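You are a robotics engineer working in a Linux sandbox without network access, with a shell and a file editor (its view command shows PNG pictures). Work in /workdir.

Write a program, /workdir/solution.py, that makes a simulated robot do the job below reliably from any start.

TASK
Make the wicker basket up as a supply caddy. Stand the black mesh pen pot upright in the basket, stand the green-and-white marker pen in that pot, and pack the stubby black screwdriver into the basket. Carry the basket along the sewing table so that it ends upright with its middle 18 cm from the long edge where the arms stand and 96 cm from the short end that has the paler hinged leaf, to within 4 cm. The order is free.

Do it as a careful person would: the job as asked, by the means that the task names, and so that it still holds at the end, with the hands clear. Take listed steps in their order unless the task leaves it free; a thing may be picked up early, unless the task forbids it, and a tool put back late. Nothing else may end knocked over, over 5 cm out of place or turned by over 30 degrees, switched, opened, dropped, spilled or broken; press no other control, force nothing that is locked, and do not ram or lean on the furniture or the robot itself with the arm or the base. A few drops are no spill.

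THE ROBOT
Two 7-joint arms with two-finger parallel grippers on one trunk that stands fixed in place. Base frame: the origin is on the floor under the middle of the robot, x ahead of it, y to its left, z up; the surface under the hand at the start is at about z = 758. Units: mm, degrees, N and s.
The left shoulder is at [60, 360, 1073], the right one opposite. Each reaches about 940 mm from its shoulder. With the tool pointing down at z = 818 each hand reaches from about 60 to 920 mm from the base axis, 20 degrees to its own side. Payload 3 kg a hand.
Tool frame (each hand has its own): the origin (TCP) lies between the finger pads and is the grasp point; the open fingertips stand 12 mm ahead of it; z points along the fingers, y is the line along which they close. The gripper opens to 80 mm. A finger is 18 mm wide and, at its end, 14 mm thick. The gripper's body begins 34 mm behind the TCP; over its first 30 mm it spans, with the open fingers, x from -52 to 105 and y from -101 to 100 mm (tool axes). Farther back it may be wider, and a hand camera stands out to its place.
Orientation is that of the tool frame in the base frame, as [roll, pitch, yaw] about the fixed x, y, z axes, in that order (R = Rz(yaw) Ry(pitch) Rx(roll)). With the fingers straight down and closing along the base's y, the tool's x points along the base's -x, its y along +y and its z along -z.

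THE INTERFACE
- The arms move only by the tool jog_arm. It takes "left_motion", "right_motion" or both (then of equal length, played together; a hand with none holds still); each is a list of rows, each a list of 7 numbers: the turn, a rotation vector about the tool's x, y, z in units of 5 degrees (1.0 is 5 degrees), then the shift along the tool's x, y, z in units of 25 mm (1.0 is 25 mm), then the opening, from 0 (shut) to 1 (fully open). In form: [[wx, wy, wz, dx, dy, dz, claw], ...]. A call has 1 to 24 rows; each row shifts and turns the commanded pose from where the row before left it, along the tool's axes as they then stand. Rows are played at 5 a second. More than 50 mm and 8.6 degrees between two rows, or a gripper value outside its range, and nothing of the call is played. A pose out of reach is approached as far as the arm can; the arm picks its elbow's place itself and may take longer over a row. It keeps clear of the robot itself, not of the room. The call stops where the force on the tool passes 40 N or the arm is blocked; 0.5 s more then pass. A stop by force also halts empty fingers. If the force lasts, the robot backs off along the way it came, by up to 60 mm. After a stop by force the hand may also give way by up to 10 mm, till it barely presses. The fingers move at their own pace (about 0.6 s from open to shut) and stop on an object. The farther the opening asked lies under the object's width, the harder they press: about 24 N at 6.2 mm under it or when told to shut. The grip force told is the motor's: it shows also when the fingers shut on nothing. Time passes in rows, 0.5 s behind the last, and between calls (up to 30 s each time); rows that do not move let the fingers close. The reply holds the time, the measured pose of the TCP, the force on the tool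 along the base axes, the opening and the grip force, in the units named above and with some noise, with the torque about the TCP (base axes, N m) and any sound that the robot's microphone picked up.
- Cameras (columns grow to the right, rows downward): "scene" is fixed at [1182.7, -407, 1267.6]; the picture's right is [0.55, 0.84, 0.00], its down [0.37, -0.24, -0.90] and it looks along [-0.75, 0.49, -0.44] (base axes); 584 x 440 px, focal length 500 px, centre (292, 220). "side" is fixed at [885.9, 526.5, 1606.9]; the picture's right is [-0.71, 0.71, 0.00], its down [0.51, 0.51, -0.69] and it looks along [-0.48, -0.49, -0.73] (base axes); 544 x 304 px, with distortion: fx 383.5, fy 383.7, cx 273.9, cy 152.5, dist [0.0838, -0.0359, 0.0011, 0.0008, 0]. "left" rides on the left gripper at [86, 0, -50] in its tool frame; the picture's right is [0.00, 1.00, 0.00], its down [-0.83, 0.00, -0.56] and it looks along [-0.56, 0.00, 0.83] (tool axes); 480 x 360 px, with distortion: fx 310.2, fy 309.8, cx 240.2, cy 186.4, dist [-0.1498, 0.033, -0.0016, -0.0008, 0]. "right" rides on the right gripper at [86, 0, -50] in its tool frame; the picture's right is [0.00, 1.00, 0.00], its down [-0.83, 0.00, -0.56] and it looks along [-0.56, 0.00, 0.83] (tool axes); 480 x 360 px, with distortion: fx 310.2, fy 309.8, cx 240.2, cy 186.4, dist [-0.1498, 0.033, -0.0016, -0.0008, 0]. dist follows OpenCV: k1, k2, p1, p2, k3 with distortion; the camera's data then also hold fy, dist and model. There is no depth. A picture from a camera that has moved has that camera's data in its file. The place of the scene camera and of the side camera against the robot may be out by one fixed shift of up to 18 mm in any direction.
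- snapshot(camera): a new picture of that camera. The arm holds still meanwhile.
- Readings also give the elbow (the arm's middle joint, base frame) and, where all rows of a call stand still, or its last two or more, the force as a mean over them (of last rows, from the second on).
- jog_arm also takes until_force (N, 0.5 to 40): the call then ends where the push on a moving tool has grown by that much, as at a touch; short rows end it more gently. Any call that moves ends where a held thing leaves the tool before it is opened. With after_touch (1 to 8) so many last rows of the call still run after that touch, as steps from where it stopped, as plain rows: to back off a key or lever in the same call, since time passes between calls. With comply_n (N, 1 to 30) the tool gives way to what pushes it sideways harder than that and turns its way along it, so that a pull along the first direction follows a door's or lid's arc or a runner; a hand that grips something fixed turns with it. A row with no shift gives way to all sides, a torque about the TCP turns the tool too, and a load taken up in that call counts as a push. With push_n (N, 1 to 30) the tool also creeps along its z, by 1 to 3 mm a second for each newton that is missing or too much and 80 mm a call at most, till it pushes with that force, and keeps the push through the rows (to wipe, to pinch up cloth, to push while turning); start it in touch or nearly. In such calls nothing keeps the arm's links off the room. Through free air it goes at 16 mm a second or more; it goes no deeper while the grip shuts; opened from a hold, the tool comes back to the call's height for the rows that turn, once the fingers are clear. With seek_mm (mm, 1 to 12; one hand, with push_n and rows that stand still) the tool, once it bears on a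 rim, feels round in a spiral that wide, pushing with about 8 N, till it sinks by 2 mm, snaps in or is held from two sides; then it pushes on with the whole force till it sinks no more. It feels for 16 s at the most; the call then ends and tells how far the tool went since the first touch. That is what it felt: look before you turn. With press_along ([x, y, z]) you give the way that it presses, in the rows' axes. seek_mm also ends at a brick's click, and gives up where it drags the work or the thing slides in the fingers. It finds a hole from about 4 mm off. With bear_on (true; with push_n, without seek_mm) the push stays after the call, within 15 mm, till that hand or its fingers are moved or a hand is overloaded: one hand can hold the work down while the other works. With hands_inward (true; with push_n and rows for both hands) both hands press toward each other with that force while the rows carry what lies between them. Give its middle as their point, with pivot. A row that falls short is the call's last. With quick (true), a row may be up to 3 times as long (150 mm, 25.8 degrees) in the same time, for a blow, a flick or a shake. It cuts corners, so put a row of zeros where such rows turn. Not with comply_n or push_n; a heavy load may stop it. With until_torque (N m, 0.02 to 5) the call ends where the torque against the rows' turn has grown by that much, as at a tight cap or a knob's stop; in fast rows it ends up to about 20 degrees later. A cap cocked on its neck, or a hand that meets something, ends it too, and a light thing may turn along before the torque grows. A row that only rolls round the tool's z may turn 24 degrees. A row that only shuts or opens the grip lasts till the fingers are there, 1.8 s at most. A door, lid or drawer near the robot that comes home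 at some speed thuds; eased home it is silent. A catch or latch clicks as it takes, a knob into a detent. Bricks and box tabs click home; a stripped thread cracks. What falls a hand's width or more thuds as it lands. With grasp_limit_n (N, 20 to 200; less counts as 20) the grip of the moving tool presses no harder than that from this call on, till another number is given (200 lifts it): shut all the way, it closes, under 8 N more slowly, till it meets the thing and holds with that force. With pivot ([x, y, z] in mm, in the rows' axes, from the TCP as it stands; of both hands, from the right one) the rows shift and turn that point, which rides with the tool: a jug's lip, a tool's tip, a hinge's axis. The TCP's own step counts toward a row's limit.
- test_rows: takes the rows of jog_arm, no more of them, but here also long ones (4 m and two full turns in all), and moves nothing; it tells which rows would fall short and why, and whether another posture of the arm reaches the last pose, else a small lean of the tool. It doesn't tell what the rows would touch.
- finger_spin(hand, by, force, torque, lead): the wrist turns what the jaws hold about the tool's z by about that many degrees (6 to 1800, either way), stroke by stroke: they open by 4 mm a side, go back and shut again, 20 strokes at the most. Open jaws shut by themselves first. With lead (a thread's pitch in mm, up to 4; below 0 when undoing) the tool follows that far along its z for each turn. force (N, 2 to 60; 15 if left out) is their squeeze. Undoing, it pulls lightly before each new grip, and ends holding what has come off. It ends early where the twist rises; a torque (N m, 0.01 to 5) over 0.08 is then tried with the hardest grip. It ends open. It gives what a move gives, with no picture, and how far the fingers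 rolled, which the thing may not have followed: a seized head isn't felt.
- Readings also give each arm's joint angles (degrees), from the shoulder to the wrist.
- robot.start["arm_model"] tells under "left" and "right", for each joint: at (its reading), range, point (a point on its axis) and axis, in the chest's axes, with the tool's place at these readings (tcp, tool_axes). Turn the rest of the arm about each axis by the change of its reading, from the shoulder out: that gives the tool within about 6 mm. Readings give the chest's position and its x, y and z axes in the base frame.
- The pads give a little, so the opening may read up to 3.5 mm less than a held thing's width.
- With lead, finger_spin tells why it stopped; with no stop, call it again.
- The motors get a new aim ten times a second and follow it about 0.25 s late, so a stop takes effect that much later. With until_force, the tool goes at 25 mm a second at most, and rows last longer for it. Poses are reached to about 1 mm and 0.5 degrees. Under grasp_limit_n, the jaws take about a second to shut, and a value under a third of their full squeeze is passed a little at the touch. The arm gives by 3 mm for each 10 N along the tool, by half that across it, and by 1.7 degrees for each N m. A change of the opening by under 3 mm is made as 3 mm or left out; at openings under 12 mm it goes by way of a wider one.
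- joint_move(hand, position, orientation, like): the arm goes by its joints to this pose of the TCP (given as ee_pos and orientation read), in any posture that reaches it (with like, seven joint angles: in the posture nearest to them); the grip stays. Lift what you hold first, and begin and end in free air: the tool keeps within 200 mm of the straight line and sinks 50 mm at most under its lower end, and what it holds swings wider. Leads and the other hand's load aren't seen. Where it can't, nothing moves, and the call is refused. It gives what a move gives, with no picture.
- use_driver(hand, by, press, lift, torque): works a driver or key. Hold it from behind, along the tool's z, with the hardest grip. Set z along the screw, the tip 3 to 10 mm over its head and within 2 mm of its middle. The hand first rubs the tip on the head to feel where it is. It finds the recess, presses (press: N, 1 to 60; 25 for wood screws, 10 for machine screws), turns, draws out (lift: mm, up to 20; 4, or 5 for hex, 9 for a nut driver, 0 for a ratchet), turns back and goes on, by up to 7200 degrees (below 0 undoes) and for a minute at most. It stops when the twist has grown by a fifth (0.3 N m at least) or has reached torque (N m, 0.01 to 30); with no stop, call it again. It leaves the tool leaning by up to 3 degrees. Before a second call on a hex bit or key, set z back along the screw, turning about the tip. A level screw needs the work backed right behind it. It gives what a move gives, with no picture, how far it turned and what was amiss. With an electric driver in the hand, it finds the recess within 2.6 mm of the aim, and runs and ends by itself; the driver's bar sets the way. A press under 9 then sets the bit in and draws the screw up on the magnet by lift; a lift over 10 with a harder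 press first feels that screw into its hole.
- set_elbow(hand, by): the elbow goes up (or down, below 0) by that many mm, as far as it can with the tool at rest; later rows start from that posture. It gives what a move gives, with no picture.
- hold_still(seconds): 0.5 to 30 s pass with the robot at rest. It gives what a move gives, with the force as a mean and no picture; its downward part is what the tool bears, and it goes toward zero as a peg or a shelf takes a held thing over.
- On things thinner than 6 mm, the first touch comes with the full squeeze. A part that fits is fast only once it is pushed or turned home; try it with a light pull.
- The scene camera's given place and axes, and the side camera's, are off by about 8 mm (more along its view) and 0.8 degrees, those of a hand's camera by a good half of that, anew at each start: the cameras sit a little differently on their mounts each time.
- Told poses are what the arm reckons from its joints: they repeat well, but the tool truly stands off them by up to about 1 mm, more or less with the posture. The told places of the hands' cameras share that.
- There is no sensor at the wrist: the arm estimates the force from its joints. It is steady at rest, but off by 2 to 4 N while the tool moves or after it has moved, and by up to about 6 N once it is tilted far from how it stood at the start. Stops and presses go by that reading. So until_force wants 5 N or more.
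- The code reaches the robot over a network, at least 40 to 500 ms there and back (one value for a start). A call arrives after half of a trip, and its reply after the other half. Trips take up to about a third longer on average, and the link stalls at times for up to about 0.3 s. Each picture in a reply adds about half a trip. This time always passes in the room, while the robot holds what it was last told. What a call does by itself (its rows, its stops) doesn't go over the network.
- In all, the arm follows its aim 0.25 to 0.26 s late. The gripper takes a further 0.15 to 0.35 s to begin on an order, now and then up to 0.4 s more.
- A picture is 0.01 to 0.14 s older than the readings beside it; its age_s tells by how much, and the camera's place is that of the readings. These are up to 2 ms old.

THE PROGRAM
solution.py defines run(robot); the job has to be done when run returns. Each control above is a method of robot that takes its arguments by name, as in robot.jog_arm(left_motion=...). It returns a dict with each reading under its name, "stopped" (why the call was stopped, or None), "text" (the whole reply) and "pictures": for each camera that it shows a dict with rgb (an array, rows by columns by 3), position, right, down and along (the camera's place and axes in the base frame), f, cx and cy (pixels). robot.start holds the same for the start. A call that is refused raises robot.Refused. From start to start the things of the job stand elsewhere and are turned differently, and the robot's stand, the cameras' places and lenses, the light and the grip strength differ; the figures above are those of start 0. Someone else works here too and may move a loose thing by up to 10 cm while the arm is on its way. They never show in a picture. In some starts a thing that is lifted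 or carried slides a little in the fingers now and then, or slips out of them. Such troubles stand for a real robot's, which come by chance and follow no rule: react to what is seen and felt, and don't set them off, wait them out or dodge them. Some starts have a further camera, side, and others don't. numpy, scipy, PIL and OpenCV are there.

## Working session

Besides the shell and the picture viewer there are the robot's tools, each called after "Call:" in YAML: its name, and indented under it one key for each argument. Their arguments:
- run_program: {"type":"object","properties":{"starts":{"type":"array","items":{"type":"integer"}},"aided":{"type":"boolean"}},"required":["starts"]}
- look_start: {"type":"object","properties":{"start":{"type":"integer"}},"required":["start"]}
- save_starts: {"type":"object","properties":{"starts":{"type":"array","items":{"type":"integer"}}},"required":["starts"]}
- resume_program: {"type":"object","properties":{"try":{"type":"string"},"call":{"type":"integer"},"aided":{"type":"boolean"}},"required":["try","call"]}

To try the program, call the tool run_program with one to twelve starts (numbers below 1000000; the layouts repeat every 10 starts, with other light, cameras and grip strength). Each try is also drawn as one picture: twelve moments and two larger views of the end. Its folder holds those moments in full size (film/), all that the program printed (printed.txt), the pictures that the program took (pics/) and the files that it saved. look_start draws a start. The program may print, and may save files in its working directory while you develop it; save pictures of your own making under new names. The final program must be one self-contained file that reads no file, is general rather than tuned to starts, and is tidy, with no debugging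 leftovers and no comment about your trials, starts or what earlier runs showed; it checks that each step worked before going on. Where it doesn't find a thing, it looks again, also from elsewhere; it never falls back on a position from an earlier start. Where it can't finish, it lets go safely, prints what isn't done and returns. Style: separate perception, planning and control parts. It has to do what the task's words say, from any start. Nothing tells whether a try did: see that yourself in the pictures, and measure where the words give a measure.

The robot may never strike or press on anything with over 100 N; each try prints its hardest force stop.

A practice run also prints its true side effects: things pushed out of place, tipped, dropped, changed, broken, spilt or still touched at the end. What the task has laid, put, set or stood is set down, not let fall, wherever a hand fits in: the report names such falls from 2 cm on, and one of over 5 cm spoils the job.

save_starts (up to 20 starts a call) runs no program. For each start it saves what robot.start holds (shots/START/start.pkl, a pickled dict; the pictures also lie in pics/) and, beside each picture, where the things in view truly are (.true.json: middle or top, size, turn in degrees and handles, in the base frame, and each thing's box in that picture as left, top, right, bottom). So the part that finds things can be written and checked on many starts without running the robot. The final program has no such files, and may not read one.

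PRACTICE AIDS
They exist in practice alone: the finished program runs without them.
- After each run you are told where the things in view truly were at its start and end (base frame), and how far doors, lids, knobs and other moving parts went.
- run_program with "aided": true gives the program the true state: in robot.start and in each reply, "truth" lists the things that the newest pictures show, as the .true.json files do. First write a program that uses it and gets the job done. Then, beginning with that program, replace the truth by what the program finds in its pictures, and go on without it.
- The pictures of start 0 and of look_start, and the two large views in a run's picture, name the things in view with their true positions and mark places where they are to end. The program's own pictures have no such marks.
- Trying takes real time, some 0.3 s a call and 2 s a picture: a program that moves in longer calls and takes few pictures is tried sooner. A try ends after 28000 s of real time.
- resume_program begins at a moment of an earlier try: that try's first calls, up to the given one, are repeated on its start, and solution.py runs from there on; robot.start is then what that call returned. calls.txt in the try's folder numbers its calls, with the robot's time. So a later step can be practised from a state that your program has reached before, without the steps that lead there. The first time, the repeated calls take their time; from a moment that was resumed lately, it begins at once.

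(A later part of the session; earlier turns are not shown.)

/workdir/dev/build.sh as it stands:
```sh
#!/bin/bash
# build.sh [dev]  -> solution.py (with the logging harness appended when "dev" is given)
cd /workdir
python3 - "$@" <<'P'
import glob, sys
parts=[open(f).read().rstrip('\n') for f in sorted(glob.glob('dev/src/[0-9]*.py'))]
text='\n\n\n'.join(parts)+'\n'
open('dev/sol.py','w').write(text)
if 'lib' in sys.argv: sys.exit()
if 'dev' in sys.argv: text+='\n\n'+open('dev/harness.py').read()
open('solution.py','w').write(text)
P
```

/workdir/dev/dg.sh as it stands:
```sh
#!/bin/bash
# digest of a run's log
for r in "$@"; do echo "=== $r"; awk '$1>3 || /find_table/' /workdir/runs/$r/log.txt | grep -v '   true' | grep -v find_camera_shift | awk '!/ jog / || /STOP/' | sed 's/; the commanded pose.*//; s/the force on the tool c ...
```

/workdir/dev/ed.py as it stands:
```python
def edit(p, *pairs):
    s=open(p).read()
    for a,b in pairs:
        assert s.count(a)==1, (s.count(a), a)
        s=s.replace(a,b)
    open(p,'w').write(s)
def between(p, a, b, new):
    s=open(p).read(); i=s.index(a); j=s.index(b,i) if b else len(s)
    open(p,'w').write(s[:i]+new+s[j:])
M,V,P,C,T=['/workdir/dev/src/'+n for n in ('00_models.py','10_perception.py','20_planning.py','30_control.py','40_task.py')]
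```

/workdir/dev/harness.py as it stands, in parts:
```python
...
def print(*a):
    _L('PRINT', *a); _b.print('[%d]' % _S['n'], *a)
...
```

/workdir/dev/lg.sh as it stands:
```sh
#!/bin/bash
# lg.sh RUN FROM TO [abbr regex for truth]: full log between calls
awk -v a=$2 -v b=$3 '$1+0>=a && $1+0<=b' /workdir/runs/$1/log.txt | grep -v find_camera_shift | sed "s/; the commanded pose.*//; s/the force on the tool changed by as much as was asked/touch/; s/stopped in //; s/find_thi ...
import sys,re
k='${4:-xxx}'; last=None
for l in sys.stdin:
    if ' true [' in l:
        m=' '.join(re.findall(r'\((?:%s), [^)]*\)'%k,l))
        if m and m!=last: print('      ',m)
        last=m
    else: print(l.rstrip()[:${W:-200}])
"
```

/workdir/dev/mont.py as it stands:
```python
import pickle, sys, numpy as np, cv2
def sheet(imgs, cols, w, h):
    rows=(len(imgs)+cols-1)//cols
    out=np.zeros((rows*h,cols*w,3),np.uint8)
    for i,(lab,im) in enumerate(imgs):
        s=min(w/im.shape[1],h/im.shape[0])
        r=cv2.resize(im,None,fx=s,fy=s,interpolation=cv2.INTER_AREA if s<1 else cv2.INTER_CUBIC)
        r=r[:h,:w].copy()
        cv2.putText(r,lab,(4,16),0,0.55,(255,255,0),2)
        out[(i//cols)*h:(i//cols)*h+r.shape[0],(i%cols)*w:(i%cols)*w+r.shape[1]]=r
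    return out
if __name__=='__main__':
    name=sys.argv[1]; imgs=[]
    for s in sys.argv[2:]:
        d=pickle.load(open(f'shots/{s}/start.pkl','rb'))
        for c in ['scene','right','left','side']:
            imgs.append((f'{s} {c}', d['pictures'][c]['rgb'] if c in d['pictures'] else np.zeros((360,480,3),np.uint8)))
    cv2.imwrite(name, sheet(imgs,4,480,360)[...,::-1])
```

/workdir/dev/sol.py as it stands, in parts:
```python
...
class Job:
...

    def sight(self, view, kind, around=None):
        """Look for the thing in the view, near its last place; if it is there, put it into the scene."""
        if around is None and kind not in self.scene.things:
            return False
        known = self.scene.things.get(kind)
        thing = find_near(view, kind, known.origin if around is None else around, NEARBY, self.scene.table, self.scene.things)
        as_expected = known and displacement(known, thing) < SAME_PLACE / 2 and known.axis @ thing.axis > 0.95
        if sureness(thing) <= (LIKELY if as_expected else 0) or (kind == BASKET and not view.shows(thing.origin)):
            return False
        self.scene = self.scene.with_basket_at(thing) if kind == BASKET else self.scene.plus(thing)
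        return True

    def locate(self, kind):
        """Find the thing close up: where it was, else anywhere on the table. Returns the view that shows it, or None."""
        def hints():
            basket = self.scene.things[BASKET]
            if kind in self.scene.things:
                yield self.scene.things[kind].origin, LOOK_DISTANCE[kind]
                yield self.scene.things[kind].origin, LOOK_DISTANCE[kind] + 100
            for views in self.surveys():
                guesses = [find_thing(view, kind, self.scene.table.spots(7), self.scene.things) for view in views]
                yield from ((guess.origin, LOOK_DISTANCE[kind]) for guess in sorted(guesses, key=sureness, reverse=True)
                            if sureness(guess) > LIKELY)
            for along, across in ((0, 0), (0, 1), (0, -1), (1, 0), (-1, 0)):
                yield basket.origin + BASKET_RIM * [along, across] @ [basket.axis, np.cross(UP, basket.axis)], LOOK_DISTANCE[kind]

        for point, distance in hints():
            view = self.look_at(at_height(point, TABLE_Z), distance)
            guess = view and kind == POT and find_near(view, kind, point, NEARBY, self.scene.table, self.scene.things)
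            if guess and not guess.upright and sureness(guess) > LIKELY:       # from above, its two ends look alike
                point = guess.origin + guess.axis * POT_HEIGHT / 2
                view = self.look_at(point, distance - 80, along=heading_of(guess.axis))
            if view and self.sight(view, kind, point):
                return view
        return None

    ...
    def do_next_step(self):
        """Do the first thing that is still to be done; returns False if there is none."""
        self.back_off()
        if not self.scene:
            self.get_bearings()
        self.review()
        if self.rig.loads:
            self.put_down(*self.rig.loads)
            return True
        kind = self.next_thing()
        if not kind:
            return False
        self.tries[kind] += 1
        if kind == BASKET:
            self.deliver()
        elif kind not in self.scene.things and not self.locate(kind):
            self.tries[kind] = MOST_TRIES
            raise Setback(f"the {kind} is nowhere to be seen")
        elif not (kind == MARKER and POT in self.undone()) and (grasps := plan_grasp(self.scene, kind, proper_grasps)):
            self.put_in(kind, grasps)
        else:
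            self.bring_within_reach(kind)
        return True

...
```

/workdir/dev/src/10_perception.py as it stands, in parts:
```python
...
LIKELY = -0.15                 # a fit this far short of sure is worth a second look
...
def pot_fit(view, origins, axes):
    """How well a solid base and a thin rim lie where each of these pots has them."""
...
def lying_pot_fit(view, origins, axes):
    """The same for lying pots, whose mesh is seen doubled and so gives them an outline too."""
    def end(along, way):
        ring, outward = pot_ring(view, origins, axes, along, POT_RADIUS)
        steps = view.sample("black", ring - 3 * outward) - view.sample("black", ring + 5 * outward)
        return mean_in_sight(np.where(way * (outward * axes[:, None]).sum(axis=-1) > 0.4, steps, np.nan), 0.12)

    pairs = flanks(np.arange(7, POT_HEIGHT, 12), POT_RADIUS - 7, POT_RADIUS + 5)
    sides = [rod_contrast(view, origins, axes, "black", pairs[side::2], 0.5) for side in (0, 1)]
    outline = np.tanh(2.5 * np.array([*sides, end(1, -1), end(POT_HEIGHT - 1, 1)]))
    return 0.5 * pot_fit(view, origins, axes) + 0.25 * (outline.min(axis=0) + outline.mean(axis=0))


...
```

```bash
cd /workdir/dev; cat > /tmp/e.py <<'E'
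from ed import *
edit(V,('return 0.5 * pot_fit(view, origins, axes) + 0.25 * (outline','return 0.6 * pot_fit(view, origins, axes) + 0.2 * (outline'))
edit(T,('def sight(self, view, kind, around=None):','def sight(self, view, kind, around=None, enough=0.0):'),
('(LIKELY if as_expected else 0)','(LIKELY if as_expected else enough)'),
('def locate(self, kind):','def locate(self, kind, enough=0.0):'),
('if view and self.sight(view, kind, point):','if view and self.sight(view, kind, point, enough):'),
('elif kind not in self.scene.things and not self.locate(kind):','elif kind not in self.scene.things and not self.locate(kind, LIKELY / 2):      # a second, less strict search'))
E
PYTHONPATH=. python3 /tmp/e.py; ./build.sh lib; OMP_NUM_THREADS=1 python3 t_potset.py | tail -19 | head -18; cd ..; dev/build.sh dev; W=170 dev/dg.sh 022_start40 | awk '$1>98 && $1<170' | grep -v '>> locate\|>> review\|>> look_at' | head -40
```

```text
lying 135 [0.4  0.56 0.62 0.7  0.8 ] err [2.29 4.52 8.83]
    021_24:24 0.40 False 9
    020_33:15 0.45 False 1
    021_24:21 0.48 False 3
    018_31:20 0.48 False 1
    021_23:12 0.48 False 3
    021_24:22 0.49 False 5
    022_42:16 0.50 False 3
    018_31:14 0.51 False 3
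    022_42:13 0.51 False 2
    020_37:17 0.51 False 2
false 022_43:4 0.45 False [ 756. -368.]
false 022_40:4 0.42 False [ 763. -322.]
false 011_13:4 0.42 False [ 855. -374.]
false 010_6:4 0.41 False [ 808. -329.]
false 022_46:4 0.41 False [ 808. -322.]
false 020_33:30 0.41 False [ 872. -340.]
42: [0.51, 0.57, 0.59, 0.5, 0.57, 0.68, 0.58, 0.56, 0.57, 0.69, 0.59, 0.56]
 99 187.7 v23 basket score 0.76 at [666.7 145.8 758. ] hd 89 el 0 ERR [5.7 8.8] -1 (tilt 0) 0.1s
 99 187.7 v23 pen pot score 0.58 at [660.3 190.1 815. ] hd 0 el 90 ERR [3.3 2.1 0. ] 0 (tilt 0) 0.1s
 99 187.7 find_held_marker v23 slope 45 (37) o [27.6 0.1 41.2] ([32. 0.3 36.2]) marker score 0.83 at [620.6 148.1 951.7] hd 44 el -78 ERR [ 0.6 3.1 -0.3] 4 (tilt 81) 0.1s
101 190.4 >> watch right
102 190.4 v24 basket score 0.74 at [666.7 146.6 758. ] hd 89 el 0 ERR [5.7 9.6] -1 (tilt 0) 0.1s
102 190.4 v24 pen pot score 0.60 at [660.8 190.1 815. ] hd 0 el 90 ERR [3.8 2.1 0. ] 0 (tilt 0) 0.1s
102 190.4 find_held_marker v24 slope 48 (45) o [26.2 0.1 42.6] ([27.6 0.1 41.2]) marker score 0.91 at [636.1 165.1 960.6] hd 46 el -80 ERR [ 0.1 2.1 -0.4] 3 (tilt 81) 0.1
104 192.7 v25 basket score 0.75 at [667.5 147.1 758. ] hd 88 el 0 ERR [ 6.5 10.1] -2 (tilt 0) 0.1s
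104 192.7 v25 pen pot score 0.61 at [660.8 190.1 815. ] hd 0 el 90 ERR [3.8 2.1 0. ] 0 (tilt 0) 0.1s
104 192.7 find_held_marker v25 slope 47 (45) o [26.6 0.1 42.3] ([27.6 0.1 41.2]) marker score 0.87 at [640.8 170.1 931.7] hd 43 el -80 ERR [-0.2 2.1 -0.3] 3 (tilt 81) 0.1
104 192.7 >> set_down [655. 183.9 888.6 45. -32.8 0. ] 
106 197.3 jog left 14 uf [651.5, 180.7, 909.1] [-179.8, 32.8, 45.3] F [-0.4, 1.1, 1.3] o 0.0 q7 -123.1 STOP row 1 (left hand): the held thing left the tool
106 197.3 PRINT Setback: the marker has left the left hand.
107 198.7 >> rest right
111 206.2 v26 basket score 0.89 at [657.2 139.3 758. ] hd 90 el 0 ERR [-3.8 2.3] -0 (tilt 0) 0.1s
111 206.2 v26 pen pot score 0.72 at [654.8 190.8 815. ] hd 0 el 90 ERR [-2.2 2.8 0. ] 0 (tilt 0) 0.1s
111 206.2 v26 marker score 0.91 at [647.3 177. 839.7] hd 46 el -73 ERR [1.3 6. 2.7] -1 (tilt 75) 0.2s
114 209.8 plan_goal (([ 651.3, -161.6, 758. ]), (90.1375), ([168., 956.])) 0.1s
114 209.8 >> carry [ 651.3 -161.6 758. ]
122 225.2 rim_in_place True 0.1s
125 230.3 rim_in_place True 0.1s
128 237.9 jog left 7 [658.3, 293.1, 878.4] [-171.9, 0.3, 179.7] F [-0.4, 0.2, 0.8] o 0.0 q7 1.6 STOP row 7 (left hand): the held thing left the tool
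128 237.9 jog right 7 [656.3, -15.0, 878.1] [172.4, 0.2, 179.9] F [-1.1, 0.9, -4.9] o 9.2 q7 28.5 STOP row 7 (left hand): the held thing left the tool
128 237.9 PRINT Setback: the basket has left the left hand.
129 241.4 jog right 19 uf [656.1, -15.1, 848.0] [172.2, 0.1, 179.9] F [-0.6, 0.4, -3.5] o 7.9 q7 28.2 STOP row 14 (right hand): touch
130 243.0 jog right 7 uf [656.0, -15.7, 841.7] [171.3, 0.2, 179.9] F [-0.2, 0.2, 0.0] o 7.9 q7 27.4 STOP row 5 (right hand): touch
135 250.3 >> rest right
139 257.8 v32 basket score 0.88 at [662.3 137.1 758. ] hd 90 el 0 ERR [ 2.3 -0.9] 0 (tilt 0) 0.1s
139 257.8 v32 pen pot score 0.70 at [659.6 187.6 815. ] hd 0 el 90 ERR [ 3.6 -1.4 0. ] 0 (tilt 0) 0.1s
139 257.8 v32 screwdriver score 0.85 at [657.9 111.2 782. ] hd -1 el 0 ERR [1.9 0.2 0. ] -2 (tilt 0) 0.2s
139 257.8 v32 marker score 0.90 at [660.1 204.8 838.6] hd -90 el -70 ERR [ 2.1 -3.2 1.6] 0 (tilt 104) 0.2s
142 263.2 plan_goal (([ 651.3, -161.6, 758. ]), (90.13749999999999), ([168., 956.])) 0.1s
142 263.2 >> carry [ 651.3 -161.6 758. ]
149 270.6 rim_in_place True 0.1s
152 275.8 rim_in_place True 0.1s
158 296.2 jog left 19 uf [700.8, -7.9, 840.6] [-171.9, 0.3, -179.7] F [0.1, 0.2, -2.1] o 7.9 q7 30.3 STOP row 17 (left hand): touch
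158 296.2 jog right 19 uf [602.5, -315.4, 840.9] [171.9, 0.1, -179.6] F [-2.1, -1.0, -0.4] o 7.9 q7 -6.0 STOP row 17 (left hand): touch
161 301.3 >> rest left
165 309.1 v38 basket score 0.91 at [ 648.1 -163.3 758. ] hd 90 el 0 ERR [-0.9 -1.3] -1 (tilt 0) 0.1s
165 309.1 v38 pen pot score 0.74 at [ 645.6 -111.8 815. ] hd 0 el 90 ERR [ 1.6 -0.8 0. ] 0 (tilt 0) 0.1s
```

Call:
run_program:
  starts: [50,51,52,53,54,55,56,57,58,59,42,24]
  aided: true

```text
start 50: the program ran to its end; ended at 273 s after 136 calls; force stops 0; side effects: none; picture: runs/023_start50/film.png
truly, at the start (base frame, mm): pen pot middle [518.0, 365.0, 807.0], turned 29.0 degrees; basket top [660.0, 100.0, 766.0], turned -90.0 degrees; marker pen middle [718.0, -133.0, 767.0], turned 12.0 degrees; stubby screwdriver middle [683.0, -239.0, 774.0], turned -87.0 degrees; finished-work basket middle [660.0, 100.0, 808.0], turned -90.0 degrees; table front top [660.0, -60.0, 758.0], turned -90.0 degrees
truly, at the end (base frame, mm): pen pot middle [657.0, -116.0, 815.0], turned 28.0 degrees; basket top [655.0, -163.0, 766.0], turned -90.0 degrees; marker pen middle [649.0, -126.0, 834.0], turned 45.0 degrees; stubby screwdriver middle [677.0, -194.0, 782.0], turned -2.0 degrees; finished-work basket middle [655.0, -163.0, 808.0], turned -90.0 degrees; table front top [660.0, -60.0, 758.0], turned -90.0 degrees
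truly, parts that move: foot pressure screw turns from -180 (shut) to 180 (open) degrees: 0 at the start, 0 to 0 on the way, 0 at the end; winder spindle turns from 0 (shut) to 360 (open) degrees: 0 at the start, 0 to 0 on the way, 0 at the end; needle bar slides from -3 (shut) to 29 (open) mm: 7.7 at the start, 7.7 to 7.7 on the way, 7.7 at the end; stitch length lever turns from 30 (shut) to -28 (open) degrees: 22 at the start, 22 to 22 on the way, 22 at the end; hand wheel turns from 0 (shut) to 360 (open) degrees: -0 at the start, -0 to -0 on the way, -0 at the end; bobbin winder lever turns from 0 (shut) to 50 (open) degrees: 0 at the start, 0 to 0 on the way, 0 at the end; presser foot slides from 0 (shut) to 10 (open) mm: 1 at the start, 1 to 1 on the way, 1 at the end; slide plate slides from 0 (shut) to 52 (open) mm: 0 at the start, 0 to 0 on the way, 0 at the end
[136] Done: the caddy is made up and stands at its place.

start 51: the program ran to its end; ended at 222 s after 110 calls; force stops 0; side effects: none; picture: runs/023_start51/film.png
truly, at the start (base frame, mm): pen pot middle [546.0, 476.0, 807.0], turned 116.0 degrees; basket top [639.0, 8.0, 766.0], turned -81.0 degrees; marker pen middle [589.0, -487.0, 767.0], turned -105.0 degrees; stubby screwdriver middle [834.0, -305.0, 774.0], turned -66.0 degrees; finished-work basket middle [639.0, 8.0, 808.0], turned -81.0 degrees; table front top [660.0, -160.0, 758.0], turned -90.0 degrees; mobile phone middle [835.0, -415.0, 762.0], turned -86.0 degrees
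truly, at the end (base frame, mm): pen pot middle [657.0, -306.0, 815.0], turned 109.0 degrees; basket top [655.0, -258.0, 766.0], turned -90.0 degrees; marker pen middle [648.0, -294.0, 835.0], turned -52.0 degrees; stubby screwdriver middle [674.0, -237.0, 782.0], turned 0.0 degrees; finished-work basket middle [655.0, -258.0, 808.0], turned -90.0 degrees; table front top [660.0, -160.0, 758.0], turned -90.0 degrees
truly, parts that move: winder spindle turns from 0 (shut) to 360 (open) degrees: 0 at the start, 0 to 0 on the way, 0 at the end; foot pressure screw turns from -180 (shut) to 180 (open) degrees: 0 at the start, 0 to 0 on the way, 0 at the end; thread take-up lever slides from -35 (shut) to 12 (open) mm: -0 at the start, -0 to -0 on the way, -0 at the end; hand crank turns from 0 (shut) to 360 (open) degrees: -0 at the start, -0 to -0 on the way, -0 at the end; hand wheel turns from 0 (shut) to 360 (open) degrees: -0 at the start, -0 to -0 on the way, -0 at the end; bobbin winder lever turns from 0 (shut) to 50 (open) degrees: 0 at the start, 0 to 0 on the way, 0 at the end; needle bar slides from -3 (shut) to 29 (open) mm: 7.7 at the start, 7.7 to 7.7 on the way, 7.7 at the end; stitch length lever turns from 30 (shut) to -28 (open) degrees: 22 at the start, 22 to 22 on the way, 22 at the end
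[110] Done: the caddy is made up and stands at its place.

start 52: the program ran to its end; ended at 223 s after 113 calls; force stops 0; side effects: none; picture: runs/023_start52/film.png
truly, at the start (base frame, mm): pen pot middle [536.0, 446.0, 807.0], turned 126.0 degrees; basket top [644.0, 21.0, 766.0], turned 3.0 degrees; marker pen middle [535.0, -372.0, 767.0], turned -114.0 degrees; stubby screwdriver middle [606.0, -485.0, 774.0], turned -159.0 degrees; finished-work basket middle [644.0, 21.0, 808.0], turned 3.0 degrees; table front top [610.0, -110.0, 758.0], turned -90.0 degrees
truly, at the end (base frame, mm): pen pot middle [669.0, -210.0, 815.0], turned 151.0 degrees; basket top [617.0, -211.0, 766.0], turned 0.0 degrees; marker pen middle [684.0, -200.0, 836.0], turned -149.0 degrees; stubby screwdriver middle [593.0, -231.0, 782.0], turned -89.0 degrees; finished-work basket middle [617.0, -211.0, 808.0], turned 0.0 degrees; table front top [610.0, -110.0, 758.0], turned -90.0 degrees
truly, parts that move: winder spindle turns from 0 (shut) to 360 (open) degrees: 0 at the start, 0 to 0 on the way, 0 at the end; foot pressure screw turns from -180 (shut) to 180 (open) degrees: 0 at the start, 0 to 0 on the way, 0 at the end; stitch length lever turns from 30 (shut) to -28 (open) degrees: 22 at the start, 22 to 22 on the way, 22 at the end; needle bar slides from -3 (shut) to 29 (open) mm: 7.7 at the start, 7.7 to 7.7 on the way, 7.7 at the end; bobbin winder lever turns from 0 (shut) to 50 (open) degrees: 0 at the start, 0 to 0 on the way, 0 at the end; thread tension dial turns from -120 (shut) to 120 (open) degrees: 0 at the start, 0 to 0 on the way, 0 at the end; hand wheel turns from 0 (shut) to 360 (open) degrees: -0 at the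 start, -0 to -0 on the way, -0 at the end; middle table drawer slides from 0 (shut) to 240 (open) mm: 0 at the start, 0 to 0 on the way, 0 at the end
[113] Done: the caddy is made up and stands at its place.

start 53: the program ran to its end; ended at 215 s after 109 calls; force stops 0; side effects: none; picture: runs/023_start53/film.png
truly, at the start (base frame, mm): pen pot middle [668.0, 373.0, 807.0], turned 105.0 degrees; basket top [660.0, 116.0, 766.0], turned -91.0 degrees; marker pen middle [839.0, -207.0, 767.0], turned -159.0 degrees; stubby screwdriver middle [550.0, -163.0, 774.0], turned -25.0 degrees; finished-work basket middle [660.0, 116.0, 808.0], turned -91.0 degrees; table front top [660.0, -110.0, 758.0], turned -90.0 degrees
truly, at the end (base frame, mm): pen pot middle [652.0, -159.0, 815.0], turned 105.0 degrees; basket top [653.0, -208.0, 766.0], turned -90.0 degrees; marker pen middle [648.0, -142.0, 836.0], turned 97.0 degrees; stubby screwdriver middle [670.0, -235.0, 782.0], turned 1.0 degrees; finished-work basket middle [653.0, -208.0, 808.0], turned -90.0 degrees; table front top [660.0, -110.0, 758.0], turned -90.0 degrees
truly, parts that move: foot pressure screw turns from -180 (shut) to 180 (open) degrees: 0 at the start, 0 to 0 on the way, 0 at the end; needle bar slides from -3 (shut) to 29 (open) mm: 7.7 at the start, 7.7 to 7.7 on the way, 7.7 at the end; thread tension dial turns from -120 (shut) to 120 (open) degrees: 0 at the start, 0 to 0 on the way, 0 at the end; middle table drawer slides from 0 (shut) to 240 (open) mm: 0 at the start, 0 to 0 on the way, 0 at the end; stitch length lever turns from 30 (shut) to -28 (open) degrees: 22 at the start, 22 to 22 on the way, 22 at the end; presser foot slides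 from 0 (shut) to 10 (open) mm: 1 at the start, 1 to 1 on the way, 1 at the end; winder spindle turns from 0 (shut) to 360 (open) degrees: 0 at the start, 0 to 0 on the way, 0 at the end; slide plate slides from 0 (shut) to 52 (open) mm: 0 at the start, 0 to 0 on the way, 0 at the end
[109] Done: the caddy is made up and stands at its place.

start 54: the program ran to its end; ended at 284 s after 134 calls; force stops 0; side effects: none; picture: runs/023_start54/film.png
truly, at the start (base frame, mm): pen pot middle [693.0, 449.0, 807.0], turned -60.0 degrees; basket top [660.0, 50.0, 766.0], turned -90.0 degrees; marker pen middle [658.0, -384.0, 767.0], turned -142.0 degrees; stubby screwdriver middle [766.0, -176.0, 774.0], turned 19.0 degrees; finished-work basket middle [660.0, 50.0, 808.0], turned -90.0 degrees; table front top [660.0, -110.0, 758.0], turned -90.0 degrees; mobile phone middle [835.0, -365.0, 762.0], turned -86.0 degrees; hand crank middle [1050.0, -248.0, 956.0], turned to -0.0 degrees (shut 0.0, open 360.0); winder spindle middle [1038.0, -108.0, 950.0], turned to 0.0 degrees (shut 0.0, open 360.0)
truly, at the end (base frame, mm): pen pot middle [648.0, -151.0, 815.0], turned -30.0 degrees; basket top [649.0, -207.0, 766.0], turned -89.0 degrees; marker pen middle [642.0, -136.0, 836.0], turned -72.0 degrees; stubby screwdriver middle [664.0, -239.0, 782.0], turned 3.0 degrees; finished-work basket middle [649.0, -207.0, 808.0], turned -89.0 degrees; table front top [660.0, -110.0, 758.0], turned -90.0 degrees
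truly, parts that move: hand crank turns from 0 (shut) to 360 (open) degrees: -0 at the start, -0 to -0 on the way, -0 at the end; winder spindle turns from 0 (shut) to 360 (open) degrees: 0 at the start, 0 to 0 on the way, 0 at the end; thread take-up lever slides from -35 (shut) to 12 (open) mm: -0 at the start, -0 to -0 on the way, -0 at the end; foot pressure screw turns from -180 (shut) to 180 (open) degrees: 0 at the start, 0 to 0 on the way, 0 at the end; needle bar slides from -3 (shut) to 29 (open) mm: 7.7 at the start, 7.7 to 7.7 on the way, 7.7 at the end; thread tension dial turns from -120 (shut) to 120 (open) degrees: 0 at the start, 0 to 0 on the way, 0 at the end; presser foot slides from 0 (shut) to 10 (open) mm: 1 at the start, 1 to 1 on the way, 1 at the end; stitch length lever turns from 30 (shut) to -28 (open) degrees: 22 at the start, 22 to 22 on the way, 22 at the end
[134] Done: the caddy is made up and stands at its place.

start 55: the program ran to its end; ended at 240 s after 123 calls; force stops 0; side effects: none; picture: runs/023_start55/film.png
truly, at the start (base frame, mm): pen pot middle [579.0, 404.0, 807.0], turned 75.0 degrees; basket top [647.0, 167.0, 766.0], turned 88.0 degrees; marker pen middle [596.0, -359.0, 767.0], turned -7.0 degrees; stubby screwdriver middle [829.0, -216.0, 774.0], turned 103.0 degrees; finished-work basket middle [647.0, 167.0, 808.0], turned 88.0 degrees; table front top [660.0, -110.0, 758.0], turned -90.0 degrees; mobile phone middle [835.0, -365.0, 762.0], turned -86.0 degrees
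truly, at the end (base frame, mm): pen pot middle [653.0, -146.0, 815.0], turned 106.0 degrees; basket top [653.0, -207.0, 766.0], turned 89.0 degrees; marker pen middle [730.0, -211.0, 774.0], turned 92.0 degrees; stubby screwdriver middle [675.0, -230.0, 782.0], turned -1.0 degrees; finished-work basket middle [653.0, -207.0, 808.0], turned 89.0 degrees; table front top [660.0, -110.0, 758.0], turned -90.0 degrees
truly, parts that move: foot pressure screw turns from -180 (shut) to 180 (open) degrees: 0 at the start, 0 to 0 on the way, 0 at the end; needle bar slides from -3 (shut) to 29 (open) mm: 7.7 at the start, 7.7 to 7.7 on the way, 7.7 at the end; hand crank turns from 0 (shut) to 360 (open) degrees: -0 at the start, -0 to -0 on the way, -0 at the end; stitch length lever turns from 30 (shut) to -28 (open) degrees: 22 at the start, 22 to 22 on the way, 22 at the end; hand wheel turns from 0 (shut) to 360 (open) degrees: -0 at the start, -0 to -0 on the way, -0 at the end; winder spindle turns from 0 (shut) to 360 (open) degrees: 0 at the start, 0 to 0 on the way, 0 at the end; middle table drawer slides from 0 (shut) to 240 (open) mm: 0 at the start, 0 to 0 on the way, 0 at the end; thread tension dial turns from -120 (shut) to 120 (open) degrees: 0 at the start, 0 to 0 on the way, 0 at the end
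[69] Setback: the marker has left the right hand.
[85] Setback: the marker has left the right hand.
[90] Setback: no hand fits at the marker.
[93] Setback: no hand fits at the marker.
[123] Not done: stand the marker in the pot.

start 56: the program ran to its end; ended at 199 s after 105 calls; force stops 0; side effects: none; picture: runs/023_start56/film.png
truly, at the start (base frame, mm): pen pot middle [540.0, 419.0, 807.0], turned -180.0 degrees; basket top [610.0, 100.0, 766.0], turned -90.0 degrees; marker pen middle [509.0, -167.0, 767.0], turned 36.0 degrees; stubby screwdriver middle [627.0, -431.0, 774.0], turned 105.0 degrees; finished-work basket middle [610.0, 100.0, 808.0], turned -90.0 degrees; table front top [610.0, -60.0, 758.0], turned -90.0 degrees; hand crank middle [1000.0, -198.0, 956.0], turned to -0.0 degrees (shut 0.0, open 360.0); winder spindle middle [988.0, -58.0, 950.0], turned to 0.0 degrees (shut 0.0, open 360.0); mobile phone middle [785.0, -315.0, 762.0], turned -86.0 degrees; hand wheel middle [1000.0, -119.0, 903.0], turned to -0.0 degrees (shut 0.0, open 360.0); navy thread spool middle [1000.0, -18.0, 968.0], turned -90.0 degrees; stitch length lever middle [948.0, -56.0, 829.0], turned to 22.0 degrees (shut 30.0, open -28.0); bobbin winder lever middle [1031.0, -62.0, 954.0], turned to 0.0 degrees (shut 0.0, open 50.0); thread take-up lever middle [1000.0, 213.0, 920.0], slid to -0.0 (shut -35.0, open 12.0); foot pressure screw middle [1018.0, 196.0, 956.0], turned to 0.0 degrees (shut -180.0, open 180.0)
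truly, at the end (base frame, mm): pen pot middle [611.0, -101.0, 815.0], turned -151.0 degrees; basket top [597.0, -158.0, 766.0], turned -90.0 degrees; marker pen middle [621.0, -90.0, 835.0], turned -131.0 degrees; stubby screwdriver middle [592.0, -205.0, 780.0], turned 89.0 degrees; finished-work basket middle [597.0, -158.0, 808.0], turned -90.0 degrees; table front top [610.0, -60.0, 758.0], turned -90.0 degrees
truly, parts that move: hand crank turns from 0 (shut) to 360 (open) degrees: -0 at the start, -0 to -0 on the way, -0 at the end; winder spindle turns from 0 (shut) to 360 (open) degrees: 0 at the start, 0 to 0 on the way, 0 at the end; hand wheel turns from 0 (shut) to 360 (open) degrees: -0 at the start, -0 to -0 on the way, -0 at the end; stitch length lever turns from 30 (shut) to -28 (open) degrees: 22 at the start, 22 to 22 on the way, 22 at the end; bobbin winder lever turns from 0 (shut) to 50 (open) degrees: 0 at the start, 0 to 0 on the way, 0 at the end; thread take-up lever slides from -35 (shut) to 12 (open) mm: -0 at the start, -0 to -0 on the way, -0 at the end; foot pressure screw turns from -180 (shut) to 180 (open) degrees: 0 at the start, 0 to 0 on the way, 0 at the end; needle bar slides from -3 (shut) to 29 (open) mm: 7.7 at the start, 7.7 to 7.7 on the way, 7.7 at the end
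[21] Setback: the screwdriver has left the right hand.
[105] Done: the caddy is made up and stands at its place.

start 57: the program ran to its end; ended at 238 s after 126 calls; force stops 0; side effects: none; picture: runs/023_start57/film.png
truly, at the start (base frame, mm): pen pot middle [539.0, 602.0, 807.0], turned -72.0 degrees; basket top [590.0, 130.0, 766.0], turned -98.0 degrees; marker pen middle [625.0, -351.0, 767.0], turned 145.0 degrees; stubby screwdriver middle [620.0, -179.0, 774.0], turned -112.0 degrees; finished-work basket middle [590.0, 130.0, 808.0], turned -98.0 degrees; table front top [610.0, -60.0, 758.0], turned -90.0 degrees
truly, at the end (base frame, mm): pen pot middle [600.0, -221.0, 815.0], turned -68.0 degrees; basket top [603.0, -164.0, 766.0], turned -91.0 degrees; marker pen middle [590.0, -215.0, 834.0], turned -40.0 degrees; stubby screwdriver middle [625.0, -139.0, 782.0], turned 0.0 degrees; finished-work basket middle [603.0, -164.0, 808.0], turned -91.0 degrees; table front top [610.0, -60.0, 758.0], turned -90.0 degrees
truly, parts that move: winder spindle turns from 0 (shut) to 360 (open) degrees: 0 at the start, 0 to 0 on the way, 0 at the end; stitch length lever turns from 30 (shut) to -28 (open) degrees: 22 at the start, 22 to 22 on the way, 22 at the end; hand wheel turns from 0 (shut) to 360 (open) degrees: -0 at the start, -0 to -0 on the way, -0 at the end; hand crank turns from 0 (shut) to 360 (open) degrees: -0 at the start, -0 to -0 on the way, -0 at the end; bobbin winder lever turns from 0 (shut) to 50 (open) degrees: 0 at the start, 0 to 0 on the way, 0 at the end; needle bar slides from -3 (shut) to 29 (open) mm: 7.7 at the start, 7.7 to 7.7 on the way, 7.7 at the end; foot pressure screw turns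 from -180 (shut) to 180 (open) degrees: 0 at the start, 0 to 0 on the way, 0 at the end; presser foot slides from 0 (shut) to 10 (open) mm: 1 at the start, 1 to 1 on the way, 1 at the end
[14] Setback: the screwdriver is not where it was.
[126] Done: the caddy is made up and stands at its place.

start 58: the program ran to its end; ended at 261 s after 121 calls; force stops 0; side effects: none; picture: runs/023_start58/film.png
truly, at the start (base frame, mm): pen pot middle [701.0, 333.0, 807.0], turned -91.0 degrees; basket top [660.0, 0.0, 766.0], turned -90.0 degrees; marker pen middle [592.0, -372.0, 767.0], turned 94.0 degrees; stubby screwdriver middle [765.0, -286.0, 774.0], turned 140.0 degrees; finished-work basket middle [660.0, 0.0, 808.0], turned -90.0 degrees; table front top [660.0, -160.0, 758.0], turned -90.0 degrees
truly, at the end (base frame, mm): pen pot middle [652.0, -202.0, 815.0], turned -61.0 degrees; basket top [653.0, -255.0, 766.0], turned -90.0 degrees; marker pen middle [646.0, -186.0, 836.0], turned -77.0 degrees; stubby screwdriver middle [629.0, -274.0, 782.0], turned -180.0 degrees; finished-work basket middle [653.0, -255.0, 808.0], turned -90.0 degrees; table front top [660.0, -160.0, 758.0], turned -90.0 degrees
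truly, parts that move: stitch length lever turns from 30 (shut) to -28 (open) degrees: 22 at the start, 22 to 22 on the way, 22 at the end; hand crank turns from 0 (shut) to 360 (open) degrees: -0 at the start, -0 to -0 on the way, -0 at the end; hand wheel turns from 0 (shut) to 360 (open) degrees: -0 at the start, -0 to -0 on the way, -0 at the end; winder spindle turns from 0 (shut) to 360 (open) degrees: 0 at the start, 0 to 0 on the way, 0 at the end; bobbin winder lever turns from 0 (shut) to 50 (open) degrees: 0 at the start, 0 to 0 on the way, 0 at the end; needle bar slides from -3 (shut) to 29 (open) mm: 7.7 at the start, 7.7 to 7.7 on the way, 7.7 at the end; foot pressure screw turns from -180 (shut) to 180 (open) degrees: 0 at the start, 0 to 0 on the way, 0 at the end; presser foot slides from 0 (shut) to 10 (open) mm: 1 at the start, 1 to 1 on the way, 1 at the end
[67] Setback: the marker has been moved.
[121] Done: the caddy is made up and stands at its place.

start 59: the program ran to its end; ended at 226 s after 114 calls; force stops 0; side effects: none; picture: runs/023_start59/film.png
truly, at the start (base frame, mm): pen pot middle [542.0, 422.0, 807.0], turned 113.0 degrees; basket top [623.0, 16.0, 766.0], turned 101.0 degrees; marker pen middle [572.0, -299.0, 767.0], turned -108.0 degrees; stubby screwdriver middle [663.0, -576.0, 774.0], turned -152.0 degrees; finished-work basket middle [623.0, 16.0, 808.0], turned 101.0 degrees; table front top [660.0, -160.0, 758.0], turned -90.0 degrees; mobile phone middle [835.0, -415.0, 762.0], turned -86.0 degrees
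truly, at the end (base frame, mm): pen pot middle [656.0, -213.0, 815.0], turned 95.0 degrees; basket top [654.0, -261.0, 766.0], turned 89.0 degrees; marker pen middle [665.0, -198.0, 836.0], turned 60.0 degrees; stubby screwdriver middle [632.0, -286.0, 782.0], turned 179.0 degrees; finished-work basket middle [654.0, -261.0, 808.0], turned 89.0 degrees
truly, parts that move: winder spindle turns from 0 (shut) to 360 (open) degrees: 0 at the start, 0 to 0 on the way, 0 at the end; thread take-up lever slides from -35 (shut) to 12 (open) mm: -0 at the start, -0 to -0 on the way, -0 at the end; stitch length lever turns from 30 (shut) to -28 (open) degrees: 22 at the start, 22 to 22 on the way, 22 at the end; needle bar slides from -3 (shut) to 29 (open) mm: 7.7 at the start, 7.7 to 7.7 on the way, 7.7 at the end; presser foot slides from 0 (shut) to 10 (open) mm: 1 at the start, 1 to 1 on the way, 1 at the end; left table drawer slides from 0 (shut) to 240 (open) mm: 0 at the start, 0 to 0 on the way, 0 at the end; foot pressure screw turns from -180 (shut) to 180 (open) degrees: 0 at the start, 0 to 0 on the way, 0 at the end; hand crank turns from 0 (shut) to 360 (open) degrees: -0 at the start, -0 to -0 on the way, -0 at the end
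[114] Done: the caddy is made up and stands at its place.

start 42: the program ran to its end; ended at 243 s after 113 calls; force stops 0; side effects: none; picture: runs/023_start42/film.png
truly, at the start (base frame, mm): pen pot middle [536.0, 446.0, 807.0], turned 126.0 degrees; basket top [644.0, 21.0, 766.0], turned 3.0 degrees; marker pen middle [535.0, -372.0, 767.0], turned -114.0 degrees; stubby screwdriver middle [606.0, -485.0, 774.0], turned -159.0 degrees; finished-work basket middle [644.0, 21.0, 808.0], turned 3.0 degrees; table front top [610.0, -110.0, 758.0], turned -90.0 degrees; mobile phone middle [785.0, -365.0, 762.0], turned -86.0 degrees
truly, at the end (base frame, mm): pen pot middle [670.0, -223.0, 815.0], turned 131.0 degrees; basket top [612.0, -209.0, 766.0], turned 0.0 degrees; marker pen middle [674.0, -219.0, 837.0], turned -23.0 degrees; stubby screwdriver middle [589.0, -224.0, 782.0], turned -93.0 degrees; finished-work basket middle [612.0, -209.0, 808.0], turned 0.0 degrees; table front top [610.0, -110.0, 758.0], turned -90.0 degrees
truly, parts that move: winder spindle turns from 0 (shut) to 360 (open) degrees: 0 at the start, 0 to 0 on the way, 0 at the end; foot pressure screw turns from -180 (shut) to 180 (open) degrees: 0 at the start, 0 to 0 on the way, 0 at the end; stitch length lever turns from 30 (shut) to -28 (open) degrees: 22 at the start, 22 to 22 on the way, 22 at the end; needle bar slides from -3 (shut) to 29 (open) mm: 7.7 at the start, 7.7 to 7.7 on the way, 7.7 at the end; bobbin winder lever turns from 0 (shut) to 50 (open) degrees: 0 at the start, 0 to 0 on the way, 0 at the end; thread tension dial turns from -120 (shut) to 120 (open) degrees: 0 at the start, 0 to 0 on the way, 0 at the end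; hand wheel turns from 0 (shut) to 360 (open) degrees: -0 at the start, -0 to -0 on the way, -0 at the end; presser foot slides from 0 (shut) to 10 (open) mm: 1 at the start, 1 to 1 on the way, 1 at the end
[113] Done: the caddy is made up and stands at its place.

start 24: the program ran to its end; ended at 281 s after 135 calls; force stops 0; side effects: none; picture: runs/023_start24/film.png
truly, at the start (base frame, mm): pen pot middle [693.0, 449.0, 807.0], turned -60.0 degrees; basket top [660.0, 50.0, 766.0], turned -90.0 degrees; marker pen middle [658.0, -384.0, 767.0], turned -142.0 degrees; stubby screwdriver middle [766.0, -176.0, 774.0], turned 19.0 degrees; finished-work basket middle [660.0, 50.0, 808.0], turned -90.0 degrees; table front top [660.0, -110.0, 758.0], turned -90.0 degrees; mobile phone middle [835.0, -365.0, 762.0], turned -86.0 degrees; winder spindle middle [1038.0, -108.0, 950.0], turned to 0.0 degrees (shut 0.0, open 360.0); hand crank middle [1050.0, -248.0, 956.0], turned to -0.0 degrees (shut 0.0, open 360.0)
truly, at the end (base frame, mm): pen pot middle [648.0, -171.0, 815.0], turned -62.0 degrees; basket top [649.0, -215.0, 766.0], turned -90.0 degrees; marker pen middle [648.0, -155.0, 835.0], turned -104.0 degrees; stubby screwdriver middle [665.0, -250.0, 782.0], turned 1.0 degrees; finished-work basket middle [649.0, -215.0, 808.0], turned -90.0 degrees; table front top [660.0, -110.0, 758.0], turned -90.0 degrees
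truly, parts that move: winder spindle turns from 0 (shut) to 360 (open) degrees: 0 at the start, 0 to 0 on the way, 0 at the end; hand crank turns from 0 (shut) to 360 (open) degrees: -0 at the start, -0 to -0 on the way, -0 at the end; foot pressure screw turns from -180 (shut) to 180 (open) degrees: 0 at the start, 0 to 0 on the way, 0 at the end; thread take-up lever slides from -35 (shut) to 12 (open) mm: -0 at the start, -0 to -0 on the way, -0 at the end; stitch length lever turns from 30 (shut) to -28 (open) degrees: 22 at the start, 22 to 22 on the way, 22 at the end; needle bar slides from -3 (shut) to 29 (open) mm: 7.7 at the start, 7.7 to 7.7 on the way, 7.7 at the end; presser foot slides from 0 (shut) to 10 (open) mm: 1 at the start, 1 to 1 on the way, 1 at the end; hand wheel turns from 0 (shut) to 360 (open) degrees: -0 at the start, -0 to -0 on the way, -0 at the end
[135] Done: the caddy is made up and stands at its place.
```

```bash
cd /workdir; W=200 dev/lg.sh 023_start55 78 90 'mar|bas' | cut -c1-190 | head -50; echo; grep '  true' runs/021_start20/log.txt | awk '$1>90' | python3 -c "
import sys,re,numpy as np
last=None
for l in sys.stdin:
    n=l.split()[0]; d={k:(np.array(p.strip('[]').split(),float),float(y),t) for k,p,y,t in re.findall(r\"\('(\w+)', '(\[[^]]*\])', '([-\d.]+)', '(\w+)'\)\",l)}
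    if 'mar' in d and 'bas' in d:
        s=(d['mar'][0]-d['bas'][0]).round().tolist(),d['mar'][1]
        if s!=last: print(n,s,d['bas'])
        last=s
"; cat dev/exp_base.py
```

```text
 78 149.3 jog right 16 uf [685.3, -370.3, 827.2] [179.8, -32.0, 175.4] F [-2.1, 0.6, 1.0] o 53.8 q7 1.9
       (bas, [647. 167. 808.], 88.0, 0) (mar, [ 638. -366. 767.], -6.0, 0)
 79 149.3 v20 marker score 0.99 at [ 638.9 -366.2 767. ] hd -6 el 0 ERR [ 0.9 -0.2 0. ] -0 (tilt 0) 0.1s
 80 152.5 jog right 11 uf [685.8, -371.2, 775.7] [179.8, -31.9, 173.9] F [-1.8, -0.4, 1.6] o 53.8 q7 2.7
 81 154.4 jog right 1 [685.8, -371.3, 775.6] [179.8, -31.9, 173.9] F [-1.8, -0.5, 1.6] o 19.4 q7 2.7
       (bas, [647. 167. 808.], 88.0, 0) (mar, [ 638. -366. 767.], -7.0, 0)
 82 156.1 jog right 5 uf [686.0, -370.6, 800.9] [-179.8, -32.2, 173.7] F [-0.9, -0.4, -1.0] o 19.4 q7 3.1
       (bas, [647. 167. 808.], 88.0, 0) (mar, [ 638. -365. 793.], -7.0, 0)
 83 157.7 jog right 5 [684.8, -371.2, 900.0] [-179.8, -32.1, 173.6] F [-0.8, 0.3, -1.1] o 19.4 q7 3.4
       (bas, [647. 167. 808.], 88.0, 0) (mar, [ 637. -366. 892.], -7.0, 0)
 85 164.1 jog right 24 [663.8, 139.2, 997.7] [-179.7, 36.4, -131.2] F [1.1, 1.5, 3.0] o 0.0 q7 -6.3 STOP row 24 (right hand): the held thing left the tool
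       (bas, [647. 167. 808.], 88.0, 0) (mar, [724. 162. 774.], 91.0, 148)
 85 164.1 SOUND heard thud
 85 164.1 PRINT Setback: the marker has left the right hand.
 86 165.6 jog right 1 [663.7, 139.3, 997.2] [-179.8, 36.4, -131.2] F [1.0, 1.3, 3.0] o 30.1 q7 -6.2
       (bas, [647. 167. 808.], 88.0, 0) (mar, [724. 162. 774.], 91.0, 145)
 86 165.6 >> review
 86 165.6 >> locate basket
 86 165.6 >> look_at [648.2 168.1 758. ]
 86 165.6 >> rest right
 87 170.9 jog right 23 [399.2, -560.5, 1100.6] [-179.9, 0.2, -179.9] F [0.3, -0.5, 0.1] o 30.1 q7 -25.4
 89 173.9 jog left 11 [658.3, 128.7, 1094.9] [-179.9, -26.1, 104.9] F [-0.9, 0.4, -1.1] o 79.9 q7 -43.5
 90 173.9 v21 basket score 0.95 at [649.5 166.6 758. ] hd 89 el 0 ERR [ 2.5 -0.4] 1 (tilt 0) 0.1s
 90 173.9 v21 pen pot score 0.79 at [650.3 228.1 815. ] hd 0 el 90 ERR [2.3 1.1 0. ] 0 (tilt 0) 0.1s
 90 173.9 v21 marker score 0.99 at [728.4 162.9 775. ] hd 90 el 0 ERR [4.4 0.9 1. ] -1 (tilt 145) 0.2s
 90 173.9 >> bring_within_reach marker
 90 173.9 PRINT Setback: no hand fits at the marker.
 90 173.9 >> review
 90 173.9 >> locate basket
 90 173.9 >> look_at [649.5 166.6 758. ]

91 ([58.0, -272.0, 84.0], 13.0) (array([660., 139., 808.]), -90.0, '0')
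93 ([-19.0, -99.0, -33.0], 28.0) (array([660., 139., 808.]), -90.0, '0')
120 ([-19.0, -99.0, -33.0], 27.0) (array([660., 138., 808.]), -90.0, '0')
121 ([-19.0, -99.0, -34.0], 27.0) (array([660., 138., 845.]), -90.0, '0')
122 ([-28.0, -82.0, -22.0], 30.0) (array([655., -58., 826.]), -90.0, '7')
125 ([-28.0, -80.0, -32.0], 30.0) (array([657., -53., 808.]), -91.0, '0')
126 ([-28.0, -81.0, -32.0], 30.0) (array([657., -53., 808.]), -90.0, '0')
148 ([-18.0, -95.0, -33.0], 29.0) (array([656., -57., 808.]), -90.0, '0')
149 ([-18.0, -95.0, -34.0], 29.0) (array([655., -57., 845.]), -90.0, '0')
150 ([-17.0, -96.0, -33.0], 30.0) (array([ 656., -176.,  845.]), -89.0, '0')
151 ([-17.0, -95.0, -33.0], 30.0) (array([ 656., -177.,  808.]), -89.0, '0')
152 ([-17.0, -96.0, -33.0], 30.0) (array([ 656., -177.,  808.]), -89.0, '0')

def resumed_job(robot):
    start = dict(robot.start); pics = {}
    for h in HANDS:
        r = robot.snapshot(camera=h); pics.update(r["pictures"]); start.update(r)
    start["pictures"] = pics; robot.start = start
    return Job(robot)
def true_scene(tf):
    T = _S['truth']; b = T['finished-work basket']
    return Scene(Table(np.array([tf[0] - 180, tf[1] + 860, TABLE_Z]), unit(0.)), {BASKET: Thing(BASKET, at_height(b['centre'], TABLE_Z), unit(b['yaw']))})
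```

```bash
cd /workdir; python3 dev/vshow.py 023_start55:22,23,24 021_start25:28,29 021_start20:23; grep -n 'marker score' runs/023_start55/log.txt | tail -8 | cut -c1-150
```

```text
139: 65 129.1 find_thing v17 marker score 0.99 at [ 596.8 -357.1  767. ] hd -9 el 0 ERR [0.8 1.9 0. ] -2 (tilt 0) 0.1s
156: 73 141.7 find_thing v18 marker score 1.00 at [ 639.5 -365.7  767. ] hd -5 el 0 ERR [1.5 0.3 0. ] 1 (tilt 0) 0.0s
164: 77 145.2 find_thing v19 marker score 1.00 at [ 638.7 -365.9  767. ] hd -5 el 0 ERR [0.7 0.1 0. ] 1 (tilt 0) 0.0s
167: 79 149.3 find_thing v20 marker score 0.99 at [ 638.9 -366.2  767. ] hd -6 el 0 ERR [ 0.9 -0.2  0. ] -0 (tilt 0) 0.1s
192: 90 173.9 find_thing v21 marker score 0.99 at [728.4 162.9 775. ] hd 90 el 0 ERR [4.4 0.9 1. ] -1 (tilt 145) 0.2s
201: 93 176.8 find_thing v22 marker score 0.98 at [727.9 162.6 775. ] hd 91 el 0 ERR [3.9 0.6 1. ] -0 (tilt 145) 0.2s
210: 96 179.5 find_thing v23 marker score 0.97 at [728.4 162.5 775. ] hd 90 el 0 ERR [4.4 0.5 1. ] -1 (tilt 145) 0.2s
263:121 229.9 find_thing v29 marker score 1.00 at [ 730. -212.  775.] hd 91 el 0 ERR [ 0. -1.  1.] -1 (tilt 145) 0.2s
```

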